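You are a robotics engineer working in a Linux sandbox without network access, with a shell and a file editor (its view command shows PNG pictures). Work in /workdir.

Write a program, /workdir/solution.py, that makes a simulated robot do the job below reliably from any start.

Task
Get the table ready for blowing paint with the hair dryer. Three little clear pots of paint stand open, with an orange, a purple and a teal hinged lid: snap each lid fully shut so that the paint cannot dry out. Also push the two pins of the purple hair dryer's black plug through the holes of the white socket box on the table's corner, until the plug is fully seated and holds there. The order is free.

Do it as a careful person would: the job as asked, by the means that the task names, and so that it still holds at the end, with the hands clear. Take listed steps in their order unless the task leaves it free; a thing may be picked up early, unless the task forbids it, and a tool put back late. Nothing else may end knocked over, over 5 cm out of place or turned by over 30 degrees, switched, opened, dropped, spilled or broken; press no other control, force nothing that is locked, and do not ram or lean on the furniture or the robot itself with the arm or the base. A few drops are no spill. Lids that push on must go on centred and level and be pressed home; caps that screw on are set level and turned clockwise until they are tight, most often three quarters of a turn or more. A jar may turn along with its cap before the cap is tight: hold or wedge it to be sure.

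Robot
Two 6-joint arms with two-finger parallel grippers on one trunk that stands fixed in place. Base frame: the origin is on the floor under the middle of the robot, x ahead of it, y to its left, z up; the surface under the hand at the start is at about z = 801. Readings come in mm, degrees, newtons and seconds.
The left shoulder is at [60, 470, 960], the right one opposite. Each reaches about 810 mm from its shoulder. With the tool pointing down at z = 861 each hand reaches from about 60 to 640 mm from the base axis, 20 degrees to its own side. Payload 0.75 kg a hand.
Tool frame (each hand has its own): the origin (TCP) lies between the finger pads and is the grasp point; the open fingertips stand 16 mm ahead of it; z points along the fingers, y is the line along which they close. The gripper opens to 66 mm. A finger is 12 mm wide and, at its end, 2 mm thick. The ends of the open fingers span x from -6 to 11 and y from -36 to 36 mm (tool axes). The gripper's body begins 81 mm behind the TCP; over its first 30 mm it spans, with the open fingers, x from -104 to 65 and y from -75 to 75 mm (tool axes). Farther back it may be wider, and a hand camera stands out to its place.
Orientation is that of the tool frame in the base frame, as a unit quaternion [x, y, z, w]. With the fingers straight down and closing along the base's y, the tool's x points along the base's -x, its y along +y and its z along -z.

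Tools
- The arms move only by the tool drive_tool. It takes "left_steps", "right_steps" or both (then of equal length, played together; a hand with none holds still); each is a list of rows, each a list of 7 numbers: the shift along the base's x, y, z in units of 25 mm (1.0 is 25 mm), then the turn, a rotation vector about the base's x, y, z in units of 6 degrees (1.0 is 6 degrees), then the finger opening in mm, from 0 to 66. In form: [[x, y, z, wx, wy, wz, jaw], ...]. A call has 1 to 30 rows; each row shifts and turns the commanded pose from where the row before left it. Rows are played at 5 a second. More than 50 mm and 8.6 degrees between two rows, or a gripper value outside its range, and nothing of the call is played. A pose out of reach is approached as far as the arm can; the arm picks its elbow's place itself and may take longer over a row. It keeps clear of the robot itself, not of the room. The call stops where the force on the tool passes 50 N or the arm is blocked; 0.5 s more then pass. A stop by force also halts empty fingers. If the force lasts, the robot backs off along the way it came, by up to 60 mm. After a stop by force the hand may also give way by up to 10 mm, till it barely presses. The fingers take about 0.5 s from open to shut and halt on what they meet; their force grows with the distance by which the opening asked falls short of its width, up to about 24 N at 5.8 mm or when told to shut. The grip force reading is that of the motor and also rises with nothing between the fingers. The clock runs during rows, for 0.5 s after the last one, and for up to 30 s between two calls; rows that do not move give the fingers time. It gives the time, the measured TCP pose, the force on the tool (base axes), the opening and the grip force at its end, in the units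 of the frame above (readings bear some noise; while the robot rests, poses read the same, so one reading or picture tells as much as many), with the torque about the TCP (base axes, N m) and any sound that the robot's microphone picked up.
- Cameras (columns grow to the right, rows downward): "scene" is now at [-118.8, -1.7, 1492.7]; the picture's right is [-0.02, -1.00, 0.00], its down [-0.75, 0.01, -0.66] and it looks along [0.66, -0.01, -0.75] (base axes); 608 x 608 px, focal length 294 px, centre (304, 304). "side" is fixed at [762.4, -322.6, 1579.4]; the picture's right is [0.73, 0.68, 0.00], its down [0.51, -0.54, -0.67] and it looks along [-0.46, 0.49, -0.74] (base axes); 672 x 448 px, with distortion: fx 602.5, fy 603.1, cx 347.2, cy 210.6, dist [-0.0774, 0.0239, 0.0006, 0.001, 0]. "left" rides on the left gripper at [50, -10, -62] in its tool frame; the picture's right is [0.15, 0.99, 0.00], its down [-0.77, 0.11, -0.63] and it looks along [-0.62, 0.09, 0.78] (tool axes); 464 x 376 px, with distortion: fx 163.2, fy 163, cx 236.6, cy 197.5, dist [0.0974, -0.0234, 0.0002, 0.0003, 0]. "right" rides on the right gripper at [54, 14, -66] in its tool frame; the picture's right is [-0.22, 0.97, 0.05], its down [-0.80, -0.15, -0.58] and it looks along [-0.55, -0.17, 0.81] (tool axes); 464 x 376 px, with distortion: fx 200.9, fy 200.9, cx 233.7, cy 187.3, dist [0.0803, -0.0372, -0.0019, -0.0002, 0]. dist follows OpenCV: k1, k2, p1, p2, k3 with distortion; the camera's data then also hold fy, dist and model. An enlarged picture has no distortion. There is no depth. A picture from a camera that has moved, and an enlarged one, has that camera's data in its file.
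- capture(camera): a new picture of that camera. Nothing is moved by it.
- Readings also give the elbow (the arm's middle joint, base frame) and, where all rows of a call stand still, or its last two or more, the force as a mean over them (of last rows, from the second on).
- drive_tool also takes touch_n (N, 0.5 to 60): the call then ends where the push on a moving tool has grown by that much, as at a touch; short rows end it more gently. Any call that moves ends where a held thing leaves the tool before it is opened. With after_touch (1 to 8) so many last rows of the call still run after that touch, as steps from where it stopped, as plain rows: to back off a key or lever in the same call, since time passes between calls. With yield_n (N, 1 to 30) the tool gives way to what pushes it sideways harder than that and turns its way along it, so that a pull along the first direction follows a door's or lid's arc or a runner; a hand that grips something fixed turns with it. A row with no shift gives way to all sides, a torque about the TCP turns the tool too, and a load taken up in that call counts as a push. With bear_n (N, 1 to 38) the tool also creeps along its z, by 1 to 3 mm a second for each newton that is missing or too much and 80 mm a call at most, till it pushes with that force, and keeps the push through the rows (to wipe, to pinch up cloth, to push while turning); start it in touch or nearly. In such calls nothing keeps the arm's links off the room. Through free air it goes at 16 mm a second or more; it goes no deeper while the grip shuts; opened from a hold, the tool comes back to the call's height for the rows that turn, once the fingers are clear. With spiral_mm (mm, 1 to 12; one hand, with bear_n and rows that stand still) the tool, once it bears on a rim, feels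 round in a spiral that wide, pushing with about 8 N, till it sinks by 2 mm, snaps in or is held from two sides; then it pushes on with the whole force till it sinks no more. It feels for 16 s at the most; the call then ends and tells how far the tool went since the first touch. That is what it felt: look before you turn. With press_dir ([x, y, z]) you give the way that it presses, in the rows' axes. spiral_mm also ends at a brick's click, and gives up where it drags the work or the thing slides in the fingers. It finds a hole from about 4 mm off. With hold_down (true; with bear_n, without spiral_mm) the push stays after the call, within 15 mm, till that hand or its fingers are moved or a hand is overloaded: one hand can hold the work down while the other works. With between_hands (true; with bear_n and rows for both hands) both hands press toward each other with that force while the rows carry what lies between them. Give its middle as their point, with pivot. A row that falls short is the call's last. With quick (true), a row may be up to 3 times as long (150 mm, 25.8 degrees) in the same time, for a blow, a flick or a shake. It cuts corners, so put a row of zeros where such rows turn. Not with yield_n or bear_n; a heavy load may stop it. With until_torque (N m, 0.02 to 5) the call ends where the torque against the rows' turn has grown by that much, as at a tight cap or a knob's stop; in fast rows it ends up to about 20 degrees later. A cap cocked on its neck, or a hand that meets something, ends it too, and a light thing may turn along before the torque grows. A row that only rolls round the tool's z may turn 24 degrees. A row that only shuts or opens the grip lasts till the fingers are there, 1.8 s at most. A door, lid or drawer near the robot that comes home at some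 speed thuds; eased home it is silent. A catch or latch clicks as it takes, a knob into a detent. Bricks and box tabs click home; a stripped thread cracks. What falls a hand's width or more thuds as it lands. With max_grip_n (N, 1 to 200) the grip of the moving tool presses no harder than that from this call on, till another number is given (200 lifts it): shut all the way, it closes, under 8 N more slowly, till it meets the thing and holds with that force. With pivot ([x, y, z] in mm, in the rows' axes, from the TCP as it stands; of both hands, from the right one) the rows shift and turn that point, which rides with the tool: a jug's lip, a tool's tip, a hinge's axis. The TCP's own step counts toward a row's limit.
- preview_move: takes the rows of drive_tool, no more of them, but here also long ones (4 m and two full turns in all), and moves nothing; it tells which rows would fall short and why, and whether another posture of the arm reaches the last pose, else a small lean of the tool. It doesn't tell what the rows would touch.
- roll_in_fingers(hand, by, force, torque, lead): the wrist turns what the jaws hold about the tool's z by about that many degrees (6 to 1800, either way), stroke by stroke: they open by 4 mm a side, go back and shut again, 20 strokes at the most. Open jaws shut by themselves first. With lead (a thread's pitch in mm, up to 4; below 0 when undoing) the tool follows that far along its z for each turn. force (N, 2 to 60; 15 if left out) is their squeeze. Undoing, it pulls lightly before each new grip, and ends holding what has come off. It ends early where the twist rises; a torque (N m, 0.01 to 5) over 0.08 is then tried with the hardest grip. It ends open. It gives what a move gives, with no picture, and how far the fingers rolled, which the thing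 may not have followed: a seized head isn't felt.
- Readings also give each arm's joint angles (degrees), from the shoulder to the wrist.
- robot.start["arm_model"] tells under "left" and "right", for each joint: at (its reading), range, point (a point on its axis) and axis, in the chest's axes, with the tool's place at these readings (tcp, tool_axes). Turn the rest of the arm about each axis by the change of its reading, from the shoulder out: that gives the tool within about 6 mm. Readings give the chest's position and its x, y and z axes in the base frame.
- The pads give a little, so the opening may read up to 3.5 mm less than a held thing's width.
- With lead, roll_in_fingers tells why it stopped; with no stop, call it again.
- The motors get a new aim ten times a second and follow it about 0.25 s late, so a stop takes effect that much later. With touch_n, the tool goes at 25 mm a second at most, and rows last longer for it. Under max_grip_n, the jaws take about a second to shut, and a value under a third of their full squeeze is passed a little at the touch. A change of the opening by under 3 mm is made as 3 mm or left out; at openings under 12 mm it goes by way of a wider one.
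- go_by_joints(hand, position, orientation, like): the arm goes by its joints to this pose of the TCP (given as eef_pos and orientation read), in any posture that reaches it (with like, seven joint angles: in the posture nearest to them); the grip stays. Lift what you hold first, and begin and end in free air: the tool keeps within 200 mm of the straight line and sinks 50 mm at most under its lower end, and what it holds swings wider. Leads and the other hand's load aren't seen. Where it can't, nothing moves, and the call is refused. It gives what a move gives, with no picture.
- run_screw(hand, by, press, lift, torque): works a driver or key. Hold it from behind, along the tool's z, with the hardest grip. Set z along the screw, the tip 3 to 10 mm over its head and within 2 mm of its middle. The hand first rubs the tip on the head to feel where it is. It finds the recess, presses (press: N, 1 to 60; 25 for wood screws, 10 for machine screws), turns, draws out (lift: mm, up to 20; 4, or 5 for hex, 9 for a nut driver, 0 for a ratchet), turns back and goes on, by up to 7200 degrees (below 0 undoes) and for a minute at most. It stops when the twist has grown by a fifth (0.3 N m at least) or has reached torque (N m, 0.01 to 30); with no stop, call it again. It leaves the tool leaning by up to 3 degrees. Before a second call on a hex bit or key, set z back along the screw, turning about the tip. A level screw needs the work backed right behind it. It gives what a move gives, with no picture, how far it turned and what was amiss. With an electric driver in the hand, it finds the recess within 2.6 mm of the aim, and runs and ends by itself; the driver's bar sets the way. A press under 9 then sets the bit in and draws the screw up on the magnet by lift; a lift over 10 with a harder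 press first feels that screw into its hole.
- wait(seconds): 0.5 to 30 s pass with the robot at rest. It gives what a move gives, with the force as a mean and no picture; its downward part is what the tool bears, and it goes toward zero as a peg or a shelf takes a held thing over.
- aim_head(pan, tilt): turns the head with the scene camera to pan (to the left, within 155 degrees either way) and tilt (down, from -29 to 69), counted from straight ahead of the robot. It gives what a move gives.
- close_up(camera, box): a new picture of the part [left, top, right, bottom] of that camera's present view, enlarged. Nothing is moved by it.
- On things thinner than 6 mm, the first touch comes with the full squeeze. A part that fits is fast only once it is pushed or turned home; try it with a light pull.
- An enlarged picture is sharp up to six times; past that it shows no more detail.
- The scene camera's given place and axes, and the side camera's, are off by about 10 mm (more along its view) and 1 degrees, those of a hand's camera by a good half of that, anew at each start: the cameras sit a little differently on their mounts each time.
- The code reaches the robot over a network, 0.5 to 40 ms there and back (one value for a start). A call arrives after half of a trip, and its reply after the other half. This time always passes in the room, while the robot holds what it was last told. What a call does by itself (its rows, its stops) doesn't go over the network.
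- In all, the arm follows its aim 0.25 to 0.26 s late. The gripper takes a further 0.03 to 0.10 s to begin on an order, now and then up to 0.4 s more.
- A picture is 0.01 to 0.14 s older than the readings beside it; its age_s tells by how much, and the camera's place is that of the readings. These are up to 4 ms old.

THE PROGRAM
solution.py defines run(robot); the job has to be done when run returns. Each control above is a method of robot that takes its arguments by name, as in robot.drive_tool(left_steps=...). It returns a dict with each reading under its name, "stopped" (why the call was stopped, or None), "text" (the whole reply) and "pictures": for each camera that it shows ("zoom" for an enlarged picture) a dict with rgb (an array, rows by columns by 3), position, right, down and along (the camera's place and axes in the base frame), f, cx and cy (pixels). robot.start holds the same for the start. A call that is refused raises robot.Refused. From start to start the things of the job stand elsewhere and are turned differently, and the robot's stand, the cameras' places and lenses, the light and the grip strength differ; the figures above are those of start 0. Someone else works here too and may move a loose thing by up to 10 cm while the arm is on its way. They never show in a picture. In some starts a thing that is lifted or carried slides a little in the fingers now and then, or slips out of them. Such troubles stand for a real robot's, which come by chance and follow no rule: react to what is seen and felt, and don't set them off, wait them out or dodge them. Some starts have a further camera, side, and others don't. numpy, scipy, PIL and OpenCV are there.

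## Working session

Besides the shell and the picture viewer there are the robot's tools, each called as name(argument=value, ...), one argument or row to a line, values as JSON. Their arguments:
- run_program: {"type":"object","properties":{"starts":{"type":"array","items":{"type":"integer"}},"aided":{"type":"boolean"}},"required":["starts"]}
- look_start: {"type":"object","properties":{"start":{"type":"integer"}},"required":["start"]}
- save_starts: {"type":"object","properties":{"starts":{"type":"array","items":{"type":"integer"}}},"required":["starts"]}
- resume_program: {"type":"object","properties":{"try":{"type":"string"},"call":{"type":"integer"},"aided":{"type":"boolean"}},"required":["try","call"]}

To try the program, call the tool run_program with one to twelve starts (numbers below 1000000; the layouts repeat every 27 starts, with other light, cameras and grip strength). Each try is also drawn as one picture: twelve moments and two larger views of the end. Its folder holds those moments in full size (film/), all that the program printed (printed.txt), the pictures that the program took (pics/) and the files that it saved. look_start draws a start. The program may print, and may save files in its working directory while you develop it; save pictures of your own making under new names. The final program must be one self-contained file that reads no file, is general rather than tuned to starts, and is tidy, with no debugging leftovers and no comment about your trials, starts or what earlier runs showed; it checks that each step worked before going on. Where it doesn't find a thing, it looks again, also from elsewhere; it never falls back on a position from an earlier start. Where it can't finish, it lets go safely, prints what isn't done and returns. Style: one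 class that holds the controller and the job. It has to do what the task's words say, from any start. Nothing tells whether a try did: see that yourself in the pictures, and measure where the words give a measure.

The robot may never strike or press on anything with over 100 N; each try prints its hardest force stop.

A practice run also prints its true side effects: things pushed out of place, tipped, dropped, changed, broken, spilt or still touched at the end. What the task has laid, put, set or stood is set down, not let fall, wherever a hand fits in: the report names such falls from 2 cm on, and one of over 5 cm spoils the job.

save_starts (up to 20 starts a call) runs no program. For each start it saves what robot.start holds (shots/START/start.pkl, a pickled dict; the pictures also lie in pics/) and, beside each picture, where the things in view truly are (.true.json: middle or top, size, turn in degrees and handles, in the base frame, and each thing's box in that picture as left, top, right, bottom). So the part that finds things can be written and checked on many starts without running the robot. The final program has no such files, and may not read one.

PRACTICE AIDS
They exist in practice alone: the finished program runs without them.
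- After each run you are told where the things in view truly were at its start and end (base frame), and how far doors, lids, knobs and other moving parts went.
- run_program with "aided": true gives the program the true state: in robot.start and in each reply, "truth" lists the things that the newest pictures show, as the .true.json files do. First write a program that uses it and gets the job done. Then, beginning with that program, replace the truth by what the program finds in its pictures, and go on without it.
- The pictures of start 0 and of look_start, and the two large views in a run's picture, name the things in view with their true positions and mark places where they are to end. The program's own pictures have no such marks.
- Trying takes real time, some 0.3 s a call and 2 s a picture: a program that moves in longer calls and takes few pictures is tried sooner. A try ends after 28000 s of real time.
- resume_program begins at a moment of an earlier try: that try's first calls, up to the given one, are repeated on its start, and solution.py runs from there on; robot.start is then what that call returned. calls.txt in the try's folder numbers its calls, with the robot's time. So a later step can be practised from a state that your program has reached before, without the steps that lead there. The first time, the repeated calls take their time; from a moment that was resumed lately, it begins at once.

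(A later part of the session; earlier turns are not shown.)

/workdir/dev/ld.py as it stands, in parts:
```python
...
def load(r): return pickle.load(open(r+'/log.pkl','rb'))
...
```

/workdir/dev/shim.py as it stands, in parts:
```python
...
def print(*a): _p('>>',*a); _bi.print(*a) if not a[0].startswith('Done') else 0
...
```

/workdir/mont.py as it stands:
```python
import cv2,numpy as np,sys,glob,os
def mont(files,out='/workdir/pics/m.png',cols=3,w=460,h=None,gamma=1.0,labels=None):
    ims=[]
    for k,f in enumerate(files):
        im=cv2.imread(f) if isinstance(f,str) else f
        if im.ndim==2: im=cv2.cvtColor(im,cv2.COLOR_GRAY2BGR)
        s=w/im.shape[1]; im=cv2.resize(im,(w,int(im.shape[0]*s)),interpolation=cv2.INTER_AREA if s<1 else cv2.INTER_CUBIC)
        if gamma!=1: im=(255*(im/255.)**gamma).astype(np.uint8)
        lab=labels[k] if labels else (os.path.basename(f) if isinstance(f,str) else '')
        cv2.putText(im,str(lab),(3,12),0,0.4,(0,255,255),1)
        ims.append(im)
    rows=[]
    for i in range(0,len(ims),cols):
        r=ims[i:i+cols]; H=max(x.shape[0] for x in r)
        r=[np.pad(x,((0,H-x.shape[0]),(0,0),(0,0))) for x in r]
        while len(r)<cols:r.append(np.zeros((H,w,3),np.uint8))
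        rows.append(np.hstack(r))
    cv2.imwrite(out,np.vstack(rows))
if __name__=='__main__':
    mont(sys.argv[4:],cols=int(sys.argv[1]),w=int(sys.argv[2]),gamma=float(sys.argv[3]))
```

run_program(
  starts=[3,11],
  aided=true,
)

```text
start 3: the program ran to its end; ended at 483 s after 434 calls; force stops 3, the hardest at 58 N; side effects: none; picture: runs/011_start3/film.png
truly, at the start (base frame, mm): orange pot lid middle [412.0, 159.0, 868.0], turned to 103.9 degrees (shut 0.0, open 130.0); purple pot lid middle [553.0, 302.0, 868.0], turned to 96.1 degrees (shut 0.0, open 130.0); teal pot lid middle [421.0, 247.0, 868.0], turned to 100.0 degrees (shut 0.0, open 130.0); hair dryer plug middle [564.0, -90.0, 820.0], turned -84.0 degrees; table socket middle [394.0, -156.0, 833.0], turned 96.0 degrees; bottle cap middle [308.0, 499.0, 947.0], turned 144.0 degrees; timer dial middle [400.0, 105.0, 847.0], turned to 0.0 degrees (shut 0.0, open 355.0); kitchen timer middle [400.0, 105.0, 816.0], turned 120.0 degrees; red paint bottle middle [308.0, 499.0, 875.0], turned 144.0 degrees; orange-lidded pot middle [433.0, 187.0, 819.0], turned 143.0 degrees; teal-lidded pot middle [450.0, 263.0, 819.0], turned 118.0 degrees; bottle cap middle [309.0, 634.0, 947.0], turned 111.0 degrees; purple-lidded pot middle [570.0, 329.0, 819.0], turned 148.0 degrees; hair dryer middle [623.0, 102.0, 823.0], turned 104.0 degrees; yellow paint bottle middle [309.0, 634.0, 875.0], turned 111.0 degrees; bottle cap middle [390.0, 724.0, 947.0], turned 105.0 degrees
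truly, at the end (base frame, mm): orange pot lid middle [434.0, 189.0, 841.0], turned to -0.0 degrees (shut 0.0, open 130.0); purple pot lid middle [580.0, 318.0, 841.0], turned to -0.0 degrees (shut 0.0, open 130.0); teal pot lid middle [452.0, 263.0, 841.0], turned to -0.0 degrees (shut 0.0, open 130.0); hair dryer plug middle [405.0, -157.0, 865.0], turned 166.0 degrees; table socket middle [394.0, -156.0, 833.0], turned 96.0 degrees; bottle cap middle [308.0, 499.0, 947.0], turned 144.0 degrees; bottle cap middle [309.0, 634.0, 947.0], turned 111.0 degrees; red paint bottle middle [308.0, 499.0, 875.0], turned 144.0 degrees; bottle cap middle [390.0, 724.0, 947.0], turned 105.0 degrees; bottle cap middle [297.0, 731.0, 947.0], turned 108.0 degrees; yellow paint bottle middle [309.0, 634.0, 875.0], turned 111.0 degrees; blue paint bottle middle [390.0, 724.0, 875.0], turned 105.0 degrees; green paint bottle middle [297.0, 731.0, 875.0], turned 108.0 degrees; teal-lidded pot middle [450.0, 262.0, 819.0], turned 119.0 degrees; purple-lidded pot middle [579.0, 317.0, 819.0], turned 149.0 degrees; bottle cap middle [277.0, 827.0, 947.0], turned 137.0 degrees
truly, parts that move: orange pot lid turns from 0 (shut) to 130 (open) degrees: 103.9 at the start, -0 to 103.9 on the way, -0 at the end; purple pot lid turns from 0 (shut) to 130 (open) degrees: 96.1 at the start, -0 to 96.1 on the way, -0 at the end; teal pot lid turns from 0 (shut) to 130 (open) degrees: 100 at the start, -0 to 100 on the way, -0 at the end; timer dial turns from 0 (shut) to 355 (open) degrees: 0 at the start, 0 to 0 on the way, 0 at the end; hair dryer switch slides from 0 (shut) to 16 (open) mm: -0 at the start, -0 to -0 on the way, -0 at the end
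Trouble in shutting the teal lid: the pot is not seen where it was.
Trouble in shutting the teal lid: the lid did not snap shut.
Trouble in shutting the purple lid: the pot is not seen where it was.
Trouble in shutting the purple lid: the pot is not seen where it was.
Trouble in shutting the purple lid: the left arm was stopped (stopped in row 2 (left hand): the force on the tool passed its limit at 58 N (the readings are from after the stop); the commanded pose is now the measured one).
Trouble in shutting the purple lid: the left arm was stopped (stopped in row 2 (left hand): the force on the tool passed its limit at 50 N (the readings are from after the stop); the commanded pose is now the measured one).
Trouble in shutting the purple lid: the pot is not seen where it was.
Trouble in shutting the purple lid: the left arm was stopped (stopped in row 3 (left hand): the force on the tool passed its limit at 50 N (the readings are from after the stop); the commanded pose is now the measured one).
NOT DONE: shutting the purple lid.
Trouble in seating the plug: the right hand did not get to its aim.
Trouble in seating the plug: the right hand did not get to its aim.
Trouble in seating the plug: the right hand did not get to its aim.
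Trouble in seating the plug: the right hand did not get to its aim.
Trouble in seating the plug: the right hand did not get to its aim.
Trouble in seating the plug: the right hand did not get to its aim.
NOT DONE: seating the plug.

start 11: the program ran to its end; ended at 438 s after 379 calls; force stops 4, the hardest at 50 N; side effects: none; picture: runs/011_start11/film.png
truly, at the start (base frame, mm): orange pot lid middle [513.0, 118.0, 862.0], turned to 100.0 degrees (shut 0.0, open 130.0); purple pot lid middle [585.0, 138.0, 862.0], turned to 100.0 degrees (shut 0.0, open 130.0); teal pot lid middle [493.0, 204.0, 862.0], turned to 100.0 degrees (shut 0.0, open 130.0); hair dryer plug middle [338.0, -59.0, 814.0], turned 139.0 degrees; table socket middle [366.0, -220.0, 827.0], turned 87.0 degrees; bottle cap middle [450.0, 414.0, 941.0], turned 55.0 degrees; red paint bottle middle [450.0, 414.0, 869.0], turned 55.0 degrees; timer dial middle [403.0, 92.0, 840.0], turned to 0.0 degrees (shut 0.0, open 355.0); kitchen timer middle [403.0, 92.0, 810.0], turned 136.0 degrees; bottle cap middle [405.0, 555.0, 941.0], turned 93.0 degrees; teal-lidded pot middle [526.0, 208.0, 813.0], turned 97.0 degrees; orange-lidded pot middle [542.0, 134.0, 813.0], turned 118.0 degrees; yellow paint bottle middle [405.0, 555.0, 869.0], turned 93.0 degrees; hair dryer middle [634.0, -5.0, 816.0], turned 95.0 degrees; hair dryer cord middle [581.0, -131.0, 797.0]; purple-lidded pot middle [611.0, 159.0, 813.0], turned 129.0 degrees
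truly, at the end (base frame, mm): orange pot lid middle [543.0, 135.0, 835.0], turned to -0.0 degrees (shut 0.0, open 130.0); purple pot lid middle [610.0, 159.0, 835.0], turned to -0.0 degrees (shut 0.0, open 130.0); teal pot lid middle [528.0, 205.0, 835.0], turned to -0.0 degrees (shut 0.0, open 130.0); hair dryer plug middle [366.0, -220.0, 840.0], turned 87.0 degrees; table socket middle [366.0, -220.0, 827.0], turned 87.0 degrees; bottle cap middle [405.0, 555.0, 941.0], turned 93.0 degrees; bottle cap middle [450.0, 414.0, 941.0], turned 55.0 degrees; bottle cap middle [499.0, 669.0, 941.0], turned 31.0 degrees; bottle cap middle [421.0, 693.0, 941.0], turned 85.0 degrees; yellow paint bottle middle [405.0, 555.0, 869.0], turned 93.0 degrees; red paint bottle middle [450.0, 414.0, 869.0], turned 55.0 degrees; blue paint bottle middle [499.0, 669.0, 869.0], turned 31.0 degrees; green paint bottle middle [421.0, 693.0, 869.0], turned 85.0 degrees; bottle cap middle [482.0, 783.0, 941.0], turned 67.0 degrees; black paint bottle middle [482.0, 783.0, 869.0], turned 67.0 degrees
truly, parts that move: orange pot lid turns from 0 (shut) to 130 (open) degrees: 100 at the start, -0 to 100 on the way, -0 at the end; purple pot lid turns from 0 (shut) to 130 (open) degrees: 100 at the start, -0 to 100 on the way, -0 at the end; teal pot lid turns from 0 (shut) to 130 (open) degrees: 100 at the start, -0 to 100 on the way, -0 at the end; timer dial turns from 0 (shut) to 355 (open) degrees: 0 at the start, 0 to 0 on the way, 0 at the end; hair dryer switch slides from 0 (shut) to 16 (open) mm: -0 at the start, -0 to -0 on the way, -0 at the end
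Trouble in shutting the teal lid: the lid did not snap shut.
Trouble in shutting the teal lid: the lid did not snap shut.
Trouble in shutting the teal lid: the left arm was stopped (stopped in row 2 (left hand): the force on the tool passed its limit at 50 N (the readings are from after the stop); the commanded pose is now the measured one).
Trouble in shutting the teal lid: the left arm was stopped (stopped in row 3 (left hand): the force on the tool passed its limit at 50 N (the readings are from after the stop); the commanded pose is now the measured one).
Trouble in shutting the teal lid: the left arm was stopped (stopped in row 2 (left hand): the force on the tool passed its limit at 50 N (the readings are from after the stop); the commanded pose is now the measured one).
Trouble in shutting the teal lid: the left arm was stopped (stopped in row 3 (left hand): the force on the tool passed its limit at 50 N (the readings are from after the stop); the commanded pose is now the measured one).
NOT DONE: shutting the teal lid.
Trouble in seating the plug: the socket's holes are not seen.
Trouble in seating the plug: the socket's holes are not seen.
```

```bash
cd /workdir/runs/; head -n 90 011_start3/dbg.txt | tr -s ' ' | cut -c1-150
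```

```text
#2 fingers left 0.66 [-6.2 3. 6. ] yaw 0.1 tilt 0.1 [] 0.2s
#4 fingers right 0.77 [-1.9 1.8 0.5] yaw -0.2 tilt 0.2 [] 0.2s
#6 socket scene 0.10 [377.9 86.3 826.5] yaw 59.5 tilt 0.4 [] ERR [-16.1 242.3 -17.5] [ -0.1 -0.3 -36.5] 0 0.6s
#7 socket scene 0.60 [ 382.9 -167.7 824.8] yaw 5.9 tilt 1.1 [] ERR [-11.1 -11.7 -19.2] [ -1.2 -0.2 -90.1] 0 0.6s
#8 orange scene 0.78 [410.2 167.1 831.8] yaw 52.6 tilt 2.6 [105.5] ERR [-22.8 -19.3 -7.2] [-2. 1.6 -0.5] 103.9 0.8s
#9 teal scene 0.68 [427.2 239.4 830.8] yaw 27.2 tilt 2.0 [102.1] ERR [-22.3 -23.2 -8.2] [-1.4 1.5 -0.9] 100.0 0.8s
#10 purple scene 0.65 [553.3 307.4 817.1] yaw 58.6 tilt 0.9 [95.2] ERR [-15.7 -21.4 -21.9] [-0.9 0. 0.1] 96.1 0.8s
#14 orange left 0.75 [432.3 176.3 844.7] yaw 54.1 tilt 4.7 [103.9] ERR [ -0.7 -10.1 5.7] [-4.7 0.1 1. ] 103.9 0.4s
#16 orange left 0.84 [432.7 198.9 840.7] yaw 53.7 tilt 2.0 [104.4] ERR [-0.3 12.6 1.7] [ 1.3 -1.5 0.6] 103.9 0.3s
#22 orange left 0.88 [427.6 196. 838.5] yaw 54.1 tilt 0.8 [18.6] ERR [-5.4 9.7 -0.5] [ 0.4 -0.7 1. ] 15.1 0.4s
#28 shut_lid push 0.0 miss [ 0. -1.2 0.8] F [ 2.1 -0.9 7.2] lean 0 
#31 shut_lid push 8 miss [ 0.1 -0.9 1. ] F [ 9.4 -7.8 16.5] lean 0 [(0, 3.3), (0, 100.0), (0, 96.1)]
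#34 shut_lid push 16 miss [ 0.4 -0.7 0.4] F [ 13.9 -10.4 22.5] lean 0 [(0, 2.8), (0, 100.0), (0, 96.1)]
#35 !! drive_tool None ['heard: click']
#37 shut_lid push 24 miss [ 0.2 -0.4 -1.7] F [ 21.9 -15. 29.2] lean 0 [(0, 0.4), (0, 100.0), (0, 96.1)]
#38 shut_lid push 0.0 miss [-0.1 -0.3 0.2] F [ -3. 0.8 -10.4] lean 0 
#41 orange left 0.93 [426.8 196.1 836.8] yaw 54.2 tilt 0.8 [4.3] ERR [-6.2 8.7 -2.2] [ 0.6 -0.6 1.1] -0.0 0.4s
#41 >> Done: shutting the orange lid.
#43 teal left 0.35 [442.5 271.1 842.2] yaw 22.3 tilt 1.4 [92.3] ERR [-7.1 8.5 3.2] [-1.3 -0.5 -5.8] 100.0 0.4s
#43 >> Trouble in shutting the teal lid: the pot is not seen where it was.
#46 orange scene 0.76 [416.5 168.9 825. ] yaw 52.1 tilt 2.1 [-1.8] ERR [-16.5 -18.4 -14. ] [-0.6 2. -1. ] -0.0 0.8s
#47 teal scene 0.66 [428.4 239.8 829.2] yaw 27.3 tilt 1.8 [101.4] ERR [-21.1 -22.7 -9.8] [-1.3 1.3 -0.8] 100.0 0.8s
#48 purple scene 0.67 [555.9 308.6 814.5] yaw 57.9 tilt 1.1 [96.3] ERR [-13.1 -20.1 -24.5] [-1.1 0.2 -0.6] 96.1 0.9s
#51 teal left 0.42 [442.1 271. 842.6] yaw 23.8 tilt 0.7 [92.2] ERR [-7.4 8.4 3.6] [-0.7 -0.2 -4.3] 100.0 0.4s
#53 teal left 0.51 [438.6 272.7 844.7] yaw 23.0 tilt 1.7 [92.1] ERR [-10.9 10.1 5.7] [ 0.7 -1.6 -5.2] 100.0 0.3s
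#59 teal left 0.80 [440.2 271.9 847.4] yaw 29.8 tilt 2.2 [20.9] ERR [-9.3 9.4 8.4] [ 2.1 -0.7 1.7] 20.7 0.4s
#63 shut_lid push 0.0 miss [ 0.2 0.3 -1. ] F [ 4.1 -2. 6.9] lean 0 
#66 shut_lid push 8 miss [ 0.2 0.4 -0.8] F [ 0.5 0.5 12.9] lean 0 [(0, -0.0), (0, 3.4), (0, 96.1)]
#69 shut_lid push 16 miss [ 0.4 0.5 -1.5] F [ 0.1 -0.2 18.8] lean 0 [(0, -0.0), (0, 3.0), (0, 96.1)]
#72 shut_lid push 24 miss [ 0.3 0.5 -1.5] F [14. -6.2 21. ] lean 0 [(0, -0.0), (0, 3.0), (0, 96.1)]
#75 shut_lid push 31 miss [ 0.3 0.6 -2. ] F [14.6 -5.7 24.4] lean 0 [(0, -0.0), (0, 2.6), (0, 96.1)]
#78 shut_lid push 37 miss [ 0.1 0.7 -2.4] F [ 5.8 -1.8 34.6] lean 0 [(0, -0.0), (0, 2.4), (0, 96.1)]
#79 shut_lid push 0.0 miss [-0.4 -0.2 -0.8] F [-2.3 1.4 -9.5] lean 0 
#82 teal left 0.89 [440.5 271.6 841.4] yaw 29.9 tilt 2.4 [13.3] ERR [-8.9 8.8 2.4] [ 2.1 -1. 1.3] 3.9 0.4s
#82 >> Trouble in shutting the teal lid: the lid did not snap shut.
#85 orange scene 0.74 [412.7 167.8 828.5] yaw 52.2 tilt 2.5 [-0.4] ERR [-20.3 -19.5 -10.5] [-0.7 2.4 -0.9] -0.0 0.9s
#86 teal scene 0.68 [427.9 240.1 829.3] yaw 28.5 tilt 2.2 [3.] ERR [-21.5 -22.7 -9.7] [-1.3 1.8 -0.1] 3.9 0.8s
#87 purple scene 0.64 [554.2 307.8 816.3] yaw 57.9 tilt 1.0 [96.3] ERR [-14.8 -21. -22.7] [-1. 0.1 -0.6] 96.1 0.8s
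#90 teal left 0.81 [439.6 271.3 848. ] yaw 29.0 tilt 3.4 [2.4] ERR [-9.8 8.5 9. ] [-0.1 -3.4 0.3] 3.9 0.4s
#92 teal left 0.91 [440.1 271.7 839.4] yaw 29.4 tilt 3.1 [18.1] ERR [-9.3 8.9 0.4] [ 2. -2.3 0.8] 3.9 0.4s
#95 shut_lid push 0.0 miss [1.6 0.3 6.1] F [ 6.6 0. 16.2] lean 0 
#98 shut_lid push 8 miss [0.3 0.3 6.2] F [ 6. -0.7 24.5] lean 1 [(0, -0.0), (1, 2.8), (0, 96.1)]
#101 shut_lid push 16 miss [0.6 0.3 6.1] F [-7.9 3.6 26.2] lean 1 [(0, -0.0), (1, 2.8), (0, 96.1)]
#104 shut_lid push 24 miss [ 0.5 -0.1 4.6] F [-8.6 5.8 29.5] lean 1 [(0, -0.0), (0, 1.2), (0, 96.1)]
#107 shut_lid push 31 miss [ 0.3 -0. 4.2] F [-8.2 5.3 31.6] lean 1 [(0, -0.0), (0, 0.7), (0, 96.1)]
#108 !! drive_tool None ['heard: click']
#110 shut_lid push 37 miss [0.4 0.2 3.8] F [-2.2 1.9 37.8] lean 1 [(0, -0.0), (0, -0.0), (0, 96.1)]
#111 shut_lid push 0.0 miss [ 0.3 -1.1 3.3] F [-2.3 2.1 -9.1] lean 0 
#114 teal left 0.86 [439.5 270.7 843.2] yaw 29.2 tilt 2.6 [1.5] ERR [-10.9 9. 4.2] [ 1.9 -1.9 0.6] -0.0 0.4s
#114 >> Done: shutting the teal lid.
#118 purple left 0.22 [562.2 344.8 829.7] yaw 54.6 tilt 3.7 [97.9] ERR [-6.7 16. -9.3] [-3.2 1.9 -3.9] 96.1 0.4s
#118 >> Trouble in shutting the purple lid: the pot is not seen where it was.
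#121 orange scene 0.73 [415.7 168.8 824.3] yaw -127.0 tilt 2.9 [1.7] ERR [-17.3 -18.6 -14.7] [ 4.4 1.3 179.8] -0.0 0.8s
#122 teal scene 0.68 [424. 238. 835.] yaw 27.6 tilt 2.1 [-1.5] ERR [-26.5 -23.8 -4. ] [-1.5 1.4 -1. ] -0.0 0.8s
#123 purple scene 0.62 [553.9 307.7 816.7] yaw 58.0 tilt 1.1 [96.4] ERR [-15. -21. -22.3] [-1.1 0.1 -0.6] 96.1 0.7s
#126 purple left 0.28 [558.4 339.4 842.7] yaw 64.9 tilt 2.1 [92.8] ERR [-10.6 10.6 3.7] [-1.7 1.2 6.4] 96.1 0.4s
#126 >> Trouble in shutting the purple lid: the pot is not seen where it was.
#129 orange scene 0.73 [412.6 167.9 829.8] yaw 51.6 tilt 1.4 [-2.3] ERR [-20.4 -19.5 -9.2] [-0.5 1.3 -1.5] -0.0 0.8s
#130 teal scene 0.66 [429.1 239.8 828.2] yaw -32.2 tilt 2.3 [-0.3] ERR [-21.4 -22. -10.8] [ -2.2 0.8 -60.8] -0.0 0.8s
#131 purple scene 0.63 [554.7 308. 815.9] yaw 58.0 tilt 1.1 [96.3] ERR [-14.2 -20.7 -23.1] [-1.1 0.1 -0.6] 96.1 0.8s
#134 purple left 0.42 [563.7 346.1 825.8] yaw 54.7 tilt 4.4 [106.2] ERR [ -5.2 17.4 -13.2] [-3.1 3.1 -3.9] 96.1 0.4s
#136 purple left 0.47 [565. 348.5 821.6] yaw 55.0 tilt 3.2 [103.1] ERR [ -4. 19.7 -17.4] [-2.5 2. -3.6] 96.1 0.2s
#141 !! drive_tool None ['heard: click']
#148 purple left 0.85 [568.2 334.8 836.3] yaw 60.8 tilt 4.7 [7.5] ERR [-8.4 10.8 -2.7] [-2.7 3.8 1.4] -0.0 0.4s
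#153 shut_lid push 0.0 miss [0.3 0.6 1.9] F [12. -0.4 21.6] lean 0 
#156 shut_lid push 8 miss [-0.7 0.6 3.2] F [15.7 -0.8 17.8] lean 0 [(0, -0.0), (0, -0.0), (1, -0.0)]
#159 shut_lid push 16 miss [0. 0.4 2.4] F [-15.1 7. 36.7] lean 0 [(0, -0.0), (0, -0.0), (1, -0.0)]
#162 shut_lid push 24 miss [0.4 0.3 2. ] F [-0.8 1.9 33.7] lean 0 [(0, -0.0), (0, -0.0), (1, -0.0)]
#165 shut_lid push 31 miss [0. 0.6 1.6] F [ 0.6 2. 46.1] lean 0 [(0, -0.0), (0, -0.0), (1, -0.0)]
#166 !! drive_tool stopped in row 2 (left hand): the force on the tool passed its limit at 58 N (the readings are from after the stop); the commanded 
#166 >> Trouble in shutting the purple lid: the left arm was stopped (stopped in row 2 (left hand): the force on the tool passed its limit at 58 N (th
#170 orange scene 0.73 [414.8 168.5 826.9] yaw 51.9 tilt 2.5 [-1.6] ERR [-18.2 -18.8 -12.1] [-0.7 2.4 -1.2] -0.0 0.8s
#171 teal scene 0.66 [433.4 241.5 822.3] yaw -156.3 tilt 2.2 [3.2] ERR [-17. -20.3 -16.7] [ 2.8 1.7 175. ] -0.0 0.8s
#172 purple scene 0.71 [554.6 293.1 825.3] yaw 57.5 tilt 1.6 [-1.8] ERR [-24.3 -24.7 -13.7] [-0.8 1.3 -1. ] -0.0 0.8s
#176 purple left 0.69 [573.1 330.5 837.7] yaw 60.7 tilt 11.6 [11.7] ERR [-5.8 12.7 -1.3] [-9.1 7.1 2. ] -0.0 0.4s
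#179 purple left 0.84 [576.8 334.3 838.6] yaw 61.5 tilt 5.1 [8.5] ERR [-2.1 16.5 -0.4] [-2.6 4.4 2.9] -0.0 0.4s
#185 shut_lid push 0.0 miss [1.9 0. 2.6] F [-1.3 0.5 10.1] lean 1 
#188 shut_lid push 8 miss [ 1.8 -0. 3. ] F [12.1 -1.2 18.6] lean 1 [(0, -0.0), (0, -0.0), (1, -0.0)]
#191 shut_lid push 16 miss [ 1.7 -0.1 2.6] F [10. -0.5 30.6] lean 1 [(0, -0.0), (0, -0.0), (1, -0.0)]
#194 shut_lid push 24 miss [ 1.5 -0.2 2.1] F [22.1 -4.3 32.4] lean 1 [(0, -0.0), (0, -0.0), (1, -0.0)]
#195 !! drive_tool stopped in row 2 (left hand): the force on the tool passed its limit at 50 N (the readings are from after the stop); the commanded 
#195 >> Trouble in shutting the purple lid: the left arm was stopped (stopped in row 2 (left hand): the force on the tool passed its limit at 50 N (th
#199 orange scene 0.77 [413.5 168.1 827.3] yaw 52.2 tilt 2.1 [-0.3] ERR [-19.5 -19.3 -11.7] [-0.6 2. -0.9] -0.0 0.8s
#200 teal scene 0.68 [427.9 239.5 829.6] yaw 27.8 tilt 2.0 [-0.4] ERR [-22.5 -22.3 -9.4] [-1.4 1.4 -0.8] -0.0 0.8s
#201 purple scene 0.72 [558.5 294.4 819.9] yaw -112.6 tilt 1.8 [0.9] ERR [-20.4 -22.3 -19.1] [ -2.4 -1.2 -171.2] -0.0 0.8s
#205 purple left 0.31 [582.3 342.1 811.4] yaw -124.3 tilt 2.9 [8.5] ERR [ 3.3 25.4 -27.6] [ -2.4 -3.7 177.1] -0.0 0.4s
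#205 >> Trouble in shutting the purple lid: the pot is not seen where it was.
#208 orange scene 0.80 [414.6 168.4 826.7] yaw 51.9 tilt 1.0 [-1.7] ERR [-18.4 -18.9 -12.3] [-0.4 0.9 -1.3] -0.0 0.8s
#209 teal scene 0.67 [427.9 239.5 829.7] yaw 27.9 tilt 2.0 [-0.5] ERR [-22.6 -22.3 -9.3] [-1.5 1.3 -0.7] -0.0 0.8s
#210 purple scene 0.74 [559.8 295.2 818.3] yaw -131.4 tilt 1.8 [3.1] ERR [-19.1 -21.6 -20.7] [ 1.8 2. 170. ] -0.0 0.8s
```

```bash
cd /workdir/runs/; grep -A200 'NOT DONE: shutting the purple' 011_start3/dbg.txt | tr -s ' ' | sed 's/ERR.*//' | cut -c1-110 | head -24; echo; head -42 011_start11/dbg.txt | grep -E 'teal|push|click' | tr -s ' ' | cut -c1-120|head -20; tail -n 34 011_start11/dbg.txt | tr -s ' ' | sed 's/ERR.*//'| cut -c1-110; cd 011_start3;  python ../../mont.py 5 310 1 v043* v053* v059* v082* v092* v118* v126* v134* v136* v176*
```

```text
#241 >> NOT DONE: shutting the purple lid.
#242 plug scene 0.53 [ 566.7 -106.7 790.4] yaw -84.6 tilt 6.9 [] 
#243 plug scene 0.47 [312.5 -99.8 827.3] yaw 96.5 tilt 3.4 [] 
#244 plug scene 0.50 [ 614.2 -152.8 857.8] yaw -84.1 tilt 3.8 [] 
#245 plug scene 0.51 [ 432.3 -174.4 855.4] yaw 98.7 tilt 4.3 [] 
#246 plug scene 0.43 [488.3 129. 842.9] yaw -160.1 tilt 7.7 [] 
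#247 plug scene 0.49 [293.2 71.9 827.8] yaw 95.8 tilt 3.6 [] 
#248 plug scene 0.42 [671. 8.6 812.2] yaw 106.3 tilt 4.8 [] 
#249 plug scene 0.50 [ 637.5 -158.7 837.1] yaw -80.7 tilt 1.4 [] 
#250 plug scene 0.44 [692.7 79. 834.8] yaw 95.0 tilt 6.2 [] 
#251 plug scene 0.36 [ 585.7 -418.6 837.8] yaw 58.7 tilt 7.5 [] 
#252 plug scene 0.32 [ 416.9 -317.2 816.4] yaw 59.6 tilt 5.3 [] 
#253 plug scene 0.42 [ 715. -461.6 851.2] yaw 68.2 tilt 3.9 [] 
#257 socket right 0.80 [ 387. -159.9 848.3] yaw 89.7 tilt 4.7 [] 
#259 socket right 0.74 [ 409.5 -165.4 851.1] yaw 90.7 tilt 1.1 [] 
#264 plug right 0.61 [ 574.8 -100.3 821.3] yaw -87.4 tilt 12.6 [] 
#267 plug right 0.70 [ 580.7 -100.7 836.8] yaw -88.0 tilt 5.1 [] 
#273 plug right 0.76 [ 580.8 -100.7 837.6] yaw -88.2 tilt 2.8 [] 
#279 plug right 0.76 [ 581.4 -103. 839.1] yaw -89.2 tilt 4.2 [] 
#279 held [ 7.4 -0.1 11.5] [ -1.5 -13.7 0.9] open 35.0
#284 plug right 0.69 [ 580.4 -103.5 903.5] yaw -87.7 tilt 9.3 [] 
#284 held [ 8.1 -0.1 10.9] [ -0.5 -10.6 -0. ] open 35.0
#289 >> Trouble in seating the plug: the right hand did not get to its aim.
#304 orange scene 0.72 [414.8 168.4 824.7] yaw -127.4 tilt 1.9 [3.4] 

#9 teal scene 0.13 [523.8 130.8 835.6] yaw -133.5 tilt 0.9 [57.4] ERR [ -1.7 -77.4 2.6] [ 0.9 0.8 -140.4] 100.0 0.8s
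#10 teal scene 0.65 [508.1 205.1 838.1] yaw 3.6 tilt 1.0 [100.5] ERR [-17.4 -3.1 5.1] [ 0.5 0.8 -3.3] 100.0 0.8s
#16 teal left 0.71 [523.5 203.8 835.2] yaw 7.4 tilt 2.1 [96.3] ERR [-2. -4.4 2.2] [-2.1 -0. 0.5] 100.0 0.5s
#18 teal left 0.79 [523. 214.5 833.4] yaw 7.3 tilt 0.7 [100.2] ERR [-2.5 6.3 0.4] [0.3 0.7 0.4] 100.0 0.3s
#25 teal left 0.89 [525.6 214.6 832.8] yaw 8.7 tilt 2.8 [17.5] ERR [ 0.1 6.4 -0.2] [2.4 1.4 1.8] 9.8 0.4s
#30 shut_lid push 0.0 miss [-0.2 -0.2 4.7] F [ 5.5 -2.1 5. ] lean 1 
#33 shut_lid push 8 miss [-0. -0.1 3.8] F [-7.6 4.4 7.5] lean 1 [(0, 100.0), (0, 3.2), (0, 100.0)]
#36 shut_lid push 16 miss [-0.1 0.1 2.3] F [11.5 -6.1 18.7] lean 1 [(0, 100.0), (0, 1.1), (0, 100.0)]
#37 !! drive_tool None ['heard: click']
#39 shut_lid push 24 miss [-0.3 0.3 1.2] F [ 6.6 -4.5 22.6] lean 0 [(0, 100.0), (0, -0.0), (0, 100.0)]
#40 shut_lid push 0.0 miss [ 1. -0.6 1.4] F [ 8.9 -3.7 -4.3] lean 0 
#44 teal left 0.89 [524.6 215. 828.1] yaw 9.0 tilt 3.2 [15.7] ERR [ 0.1 6.8 -4.9] [3. 1. 2.] -0.0 0.4s
#44 >> Trouble in shutting the teal lid: the lid did not snap shut.
#48 teal scene 0.12 [529.6 131.5 829.6] yaw -136.6 tilt 0.9 [62.7] ERR [ 5.1 -76.7 -3.4] [ 0.8 0.8 -143.5] -0.0 0.8s
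#49 teal scene 0.75 [507.3 207.1 836.8] yaw -76.7 tilt 1.2 [3.3] ERR [-17.2 -1.1 3.8] [ -1.1 0.7 -83.6] -0.0 0.8s
#52 teal left 0.72 [523.6 214.9 836.1] yaw -65.8 tilt 1.0 [0.7] ERR [-0.9 6.7 3.1] [ -1. -0.2 -72.8] -0.0 0.4s
#54 teal left 0.70 [524.4 215. 835.1] yaw -61.0 tilt 0.9 [1.6] ERR [-0.1 6.8 2.1] [ -0.2 -0.9 -67.9] -0.0 0.4s
#60 shut_lid push 0.0 miss [-0.4 0. 2.3] F [ 6.2 -3.9 4.8] lean 1 
#63 shut_lid push 8 miss [-1.4 1.2 0.1] F [-0.5 -0.7 6. ] lean 0 [(0, 100.0), (0, -0.0), (0, 100.0)]
#66 shut_lid push 16 miss [-2.7 1.9 -0.3] F [12.1 -6.4 18.2] lean 0 [(0, 100.0), (0, -0.0), (0, 100.0)]
#311 teal scene 0.69 [508.6 202.7 838.3] yaw -78.3 tilt 2.0 [2.3] 
#312 purple scene 0.68 [592.9 156.6 835.1] yaw -146.1 tilt 0.5 [2.9] 
#313 plug scene 0.82 [330.7 -61. 811.5] yaw 139.0 tilt 2.7 [] 
#316 socket right 0.53 [ 354. -216.3 838. ] yaw -2.8 tilt 1.9 [] 
#320 socket right 0.75 [ 354.2 -217.5 837.4] yaw -2.4 tilt 0.7 [] 
#324 socket right 0.67 [ 355.2 -216.8 838.6] yaw -2.3 tilt 0.5 [] 
#326 socket right 0.60 [ 354.3 -217. 839.2] yaw 87.4 tilt 0.5 [] 
#328 plug right 0.80 [325.9 -57.7 817.1] yaw 139.4 tilt 2.9 [] 
#331 plug right 0.86 [326.3 -56.3 819.6] yaw 139.7 tilt 3.6 [] 
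#335 plug right 0.83 [326.1 -56.8 820.7] yaw 139.4 tilt 2.4 [] 
#339 plug right 0.80 [327.4 -58.8 821.6] yaw 139.7 tilt 0.9 [] 
#339 held [3.8 0.1 9.4] [ 1.6 -10.8 -0.5] open 35.1
#343 plug right 0.76 [327.2 -59.8 885.6] yaw 140.0 tilt 1.5 [] 
#343 held [3.8 0.1 9.3] [ 1.3 -10.5 -0.7] open 35.1
#346 plug right 0.72 [ 353.6 -218.3 891.5] yaw 87.4 tilt 0.1 [] 
#346 held [3.8 0. 9.4] [ 1. -10.5 -1. ] open 35.1
#347 socket right 0.79 [ 354.9 -217. 838.7] yaw 87.7 tilt 1.6 [] 
#352 plug right 0.75 [ 356.8 -215.4 875.2] yaw 89.1 tilt 2.7 [] 
#352 held [ 3.9 -0. 9.6] [ 0.6 -11.2 -1.3] open 35.1
#353 socket right 0.77 [ 354.8 -216.6 832.5] yaw 88.8 tilt 1.5 [] 
#358 insert_plug push 0.0 miss [-1. 0.4 2.4] F [ 3. 1.3 10.5] lean 10 depth 8.6 
#359 insert_plug push 5 miss [-1. -0.2 3.7] F [ 0.1 1.2 17.9] lean 10 depth 15.3 
#360 insert_plug push 15 miss [-0.7 -0.5 0.3] F [-6.2 -3.3 20.2] lean 10 depth 18.7 
#361 !! drive_tool None ['heard: snap']
#361 insert_plug push 25 miss [-0.8 -0.6 -2.2] F [ 1.3 4.1 26.9] lean 9 depth 21.2 
#362 insert_plug push 0.0 miss [-0.1 0.1 0.2] F [10.4 8. 12. ] lean 9 depth 21.0 
#367 plug right 0.87 [ 355. -216. 837.7] yaw 89.4 tilt 0.7 [] 
#371 press_plug push 0 miss [-1.3 -0.9 -0.7] F [2.1 1.9 6.2] lean 0 
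#372 press_plug push 15 miss [-1.2 -1.1 -1.1] F [-5.9 -3.1 15.2] lean 0 
#373 press_plug push 28 miss [-1.2 -1.8 -1.8] F [-3.1 -4.4 27.8] lean 0 
#374 press_plug push 36 miss [-1.2 -1.7 -1.9] F [ 3.7 -0.1 37. ] lean 0 
#375 press_plug push 0.0 miss [1.7 2.4 3.1] F [ -0.7 -1. -10.8] lean 0 
#378 plug right 0.89 [ 355. -216.6 837.1] yaw 89.2 tilt 0.9 [] 
#378 >> Done: seating the plug.
```

View /workdir/pics/m.png

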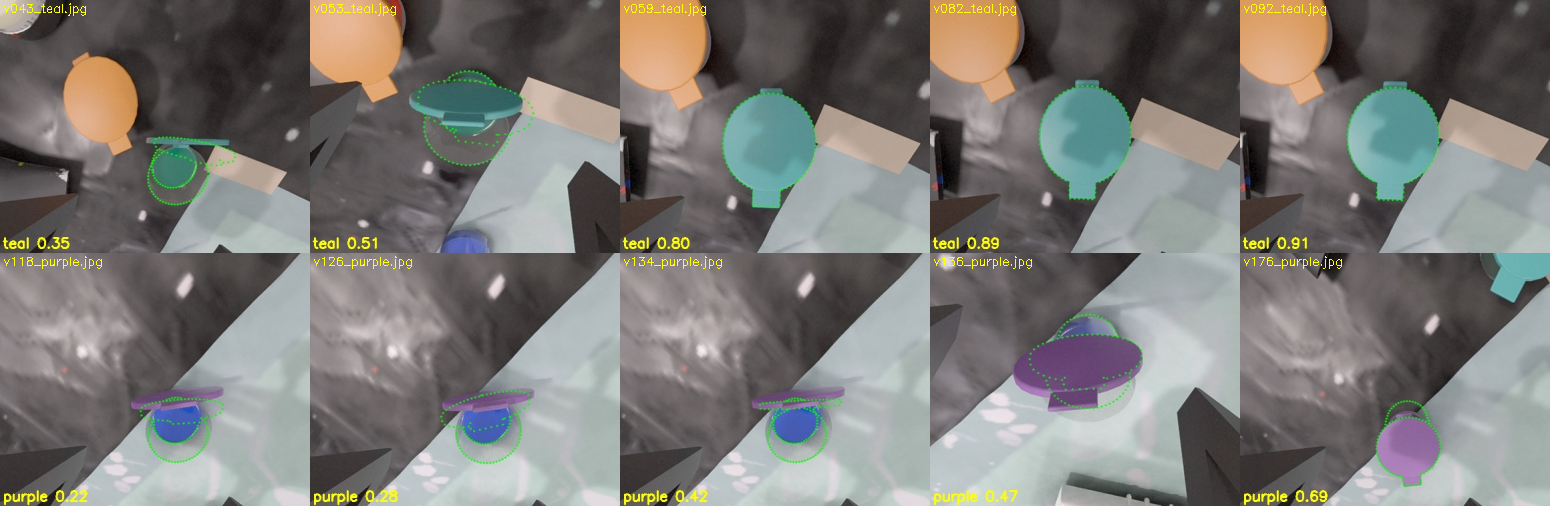

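```bash
cd /workdir/runs/; python ../mont.py 4 380 1 011_start11/v316* 011_start11/v320* 011_start11/v324* 011_start11/v326* 011_start3/v24[2345]* 011_start3/v264* 011_start3/v284* 011_start11/v378* ../start0/pics/000_left.png; cat > ../dev/mv.py <<'E'
import sys,pickle,numpy as np
np.set_printoptions(precision=2,suppress=True,linewidth=200)
M,V=pickle.load(open(sys.argv[1]+'/log.pkl','rb'))
for c,h,by,q0,q1,play,r,e in M:
    if int(sys.argv[2])<=c<=int(sys.argv[3]): print(c,h[0],by[:6],q1.round(0),'dir',r[0][1]*1-r[0][0],'play',play[1],'miss',r[1],e.round(1))
E
python ../dev/mv.py 011_start3 256 291 | tr -s ' '
```

```text
256 r move [41. 35. 67. 0. 78. 11.] dir [-1 1 1 -1 -1 1] play [0.12 1.23 0.57 0.1 0.59 0.11] miss [-0.1 -0.09 0.16 -0.16 -0.12 -0.05] [-0.7 1.2 0.1]
258 r move [40. 38. 70. 3. 75. 40.] dir [-1 1 1 1 -1 1] play [0.15 1.21 0.61 0.1 0.6 0.1 ] miss [-0.29 0.43 -0.65 0.58 0.08 -0.01] [-2.3 -1.5 0.3]
261 r move [ 36. 66. 24. 1. 83. -146.] dir [-1 1 -1 1 -1 1] play [0.22 1.32 0.44 0.1 0.58 0.1 ] miss [ 0.1 -3.91 6.49 -0.14 -5.56 -0.21] [-1. -1.6 -7.7]
262 r move [ 37. 67. 24. 1. 83. -147.] dir [ 1 -1 1 -1 -1 -1] play [0.2 1.07 0.2 0.07 0.6 0.1 ] miss [-0.12 -4.07 6.95 -0.22 -5.8 -0.08] [-2.1 0.8 -6.8]
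263 r move [ 36. 65. 26. 1. 81. -147.] dir [-1 -1 1 -1 -1 -1] play [0.17 1.32 0.45 0.1 0.6 0.12] miss [ 0.1 -2.74 4.97 -0.08 -4.29 0.15] [-0.2 -1.3 -3.2]
265 r move [ 37. 65. 29. 1. 75. -144.] dir [ 0 1 1 0 -1 1] play [0.14 1.57 0.7 0.1 0.6 0.1 ] miss [-0.14 -1.9 3.18 0.25 -3.51 -0.01] [-2.8 -1.5 -4.6]
266 r move [ 36. 64. 29. 1. 75. -144.] dir [-1 -1 1 1 -1 0] play [0.14 1.32 0.95 0.1 0.6 0.1 ] miss [ 0.05 -1.7 3.25 0.02 -3.48 -0.01] [-1.5 -2.1 -2. ]
269 r move [ 37. 67. 28. -0. 75. -143.] dir [ 1 1 1 -1 -1 1] play [0.13 1.57 1. 0.1 0.6 0.1 ] miss [-0.02 -1.29 1.76 -0.19 -3.27 0.36] [-6.2 -3.7 -6.7]
270 r move [ 37. 66. 28. -0. 75. -143.] dir [-1 -1 1 -1 -1 1] play [0.12 1.32 1. 0.1 0.6 0.19] miss [ 0.08 -0.73 1.65 0. -2.71 0.2 ] [-3. -3.6 -0.6]
271 r move [ 37. 66. 28. -1. 75. -143.] dir [ 1 -1 1 0 -1 1] play [0.1 1.5 1. 0.1 0.6 0.24] miss [-0.03 -0.52 2.33 0.1 -2.78 -0.15] [-1.3 -1.2 6. ]
272 r move [ 37. 65. 29. -0. 73. -143.] dir [-1 -1 1 1 -1 -1] play [0.1 1.63 1. 0.1 0.6 0.2 ] miss [ 0.03 0.26 0.93 -0.03 -1.34 -0.08] [-0.4 -0.7 7.3]
274 r move [ 37. 67. 31. -0. 71. -142.] dir [-1 1 -1 1 1 -1] play [0.1 1.57 1. 0.09 0.6 0.22] miss [-0.06 0.47 0.09 -0.06 -1.15 0.11] [-2.7 -1. 4.6]
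275 r move [ 37. 68. 31. -1. 70. -142.] dir [-1 1 0 -1 -1 1] play [0.12 1.68 0.98 0.08 0.35 0.19] miss [-0.08 0.05 -0.76 0.2 -0.18 -0.44] [-3.1 -2.2 -4.2]
276 r move [ 37. 68. 30. -1. 70. -142.] dir [-1 1 -1 1 -1 -1] play [0.13 1.7 0.98 0.02 0.4 0.1 ] miss [-0.04 -0.22 0.81 0.18 0.08 0.07] [2.7 1.8 2.8]
277 r move [ 37. 68. 30. -0. 71. -142.] dir [-1 -1 1 1 1 1] play [0.15 1.64 0.78 0.07 0.37 0.1 ] miss [ 0.01 0.22 0.17 -0.1 -1.22 -0.04] [-2.7 -1.8 2.2]
280 r move [ 37. 62. 31. -1. 74. -142.] dir [ 1 -1 0 -1 1 -1] play [0.14 1.59 0.82 0.04 0.12 0.1 ] miss [-0.21 -0.91 1.11 0.44 -1.25 0.11] [-1.5 -0.2 -4.3]
281 r move [ 36. 61. 31. -0. 73. -142.] dir [-1 -1 1 1 -1 1] play [0.1 1.81 0.82 0.02 0.12 0.1 ] miss [ 0.14 0. 0.87 -0.16 -0.34 0.1 ] [2.2 0.3 5.2]
282 r move [ 37. 61. 32. -0. 72. -142.] dir [ 1 0 1 -1 -1 1] play [0.1 1.81 1. 0.02 0.21 0.12] miss [ 0.08 0.13 0.46 -0.23 -0.16 0.16] [1.1 0.7 4.2]
283 r move [ 37. 61. 33. -0. 72. -142.] dir [ 1 0 1 -1 -1 1] play [0.12 1.81 1. 0.08 0.24 0.16] miss [-0.03 0.24 -0.71 -0.05 0.35 0.14] [-1.2 -0.3 -1.5]
286 r move [38. 48. 52. 9. 96. 37.] dir [ 1 -1 1 1 1 1] play [0.11 1.81 0.82 0.09 0.16 0.2 ] miss [-0.22 -3.19 7.32 0.06 -8.1 -0.43] [ 0. 2. 12.1]
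287 r move [38. 47. 53. 9. 96. 37.] dir [-1 -1 1 1 -1 -1] play [0.1 2.06 1. 0.1 0.12 0.1 ] miss [ 0.12 -2.55 6.69 -0.16 -7.91 -0.41] [ 0.1 -0.5 14.5]
288 r move [38. 46. 54. 9. 95. 37.] dir [ 1 -1 1 -1 -1 -1] play [0.1 2.2 1. 0.06 0.37 0.2 ] miss [-0.04 -1.84 6.03 0.08 -6.86 -0.39] [ 0.9 0.8 16.5]
289 r move [38. 46. 54. 9. 95. 37.] dir [-1 -1 1 1 -1 -1] play [0.1 2.2 1. 0.04 0.6 0.3 ] miss [-0.02 -1.58 6.02 0.01 -6.73 -0.03] [ 1.4 1.2 18.5]
291 r move [ 38. 54. 16. 10. 125. 41.] dir [-1 -1 1 1 -1 -1] play [0.1 2.2 1. 0.04 0.6 0.31] miss [-49.47 -74.35 92.77 5.47 -79.47 -55.7 ] [ 10. 350.7 -77. ]
```

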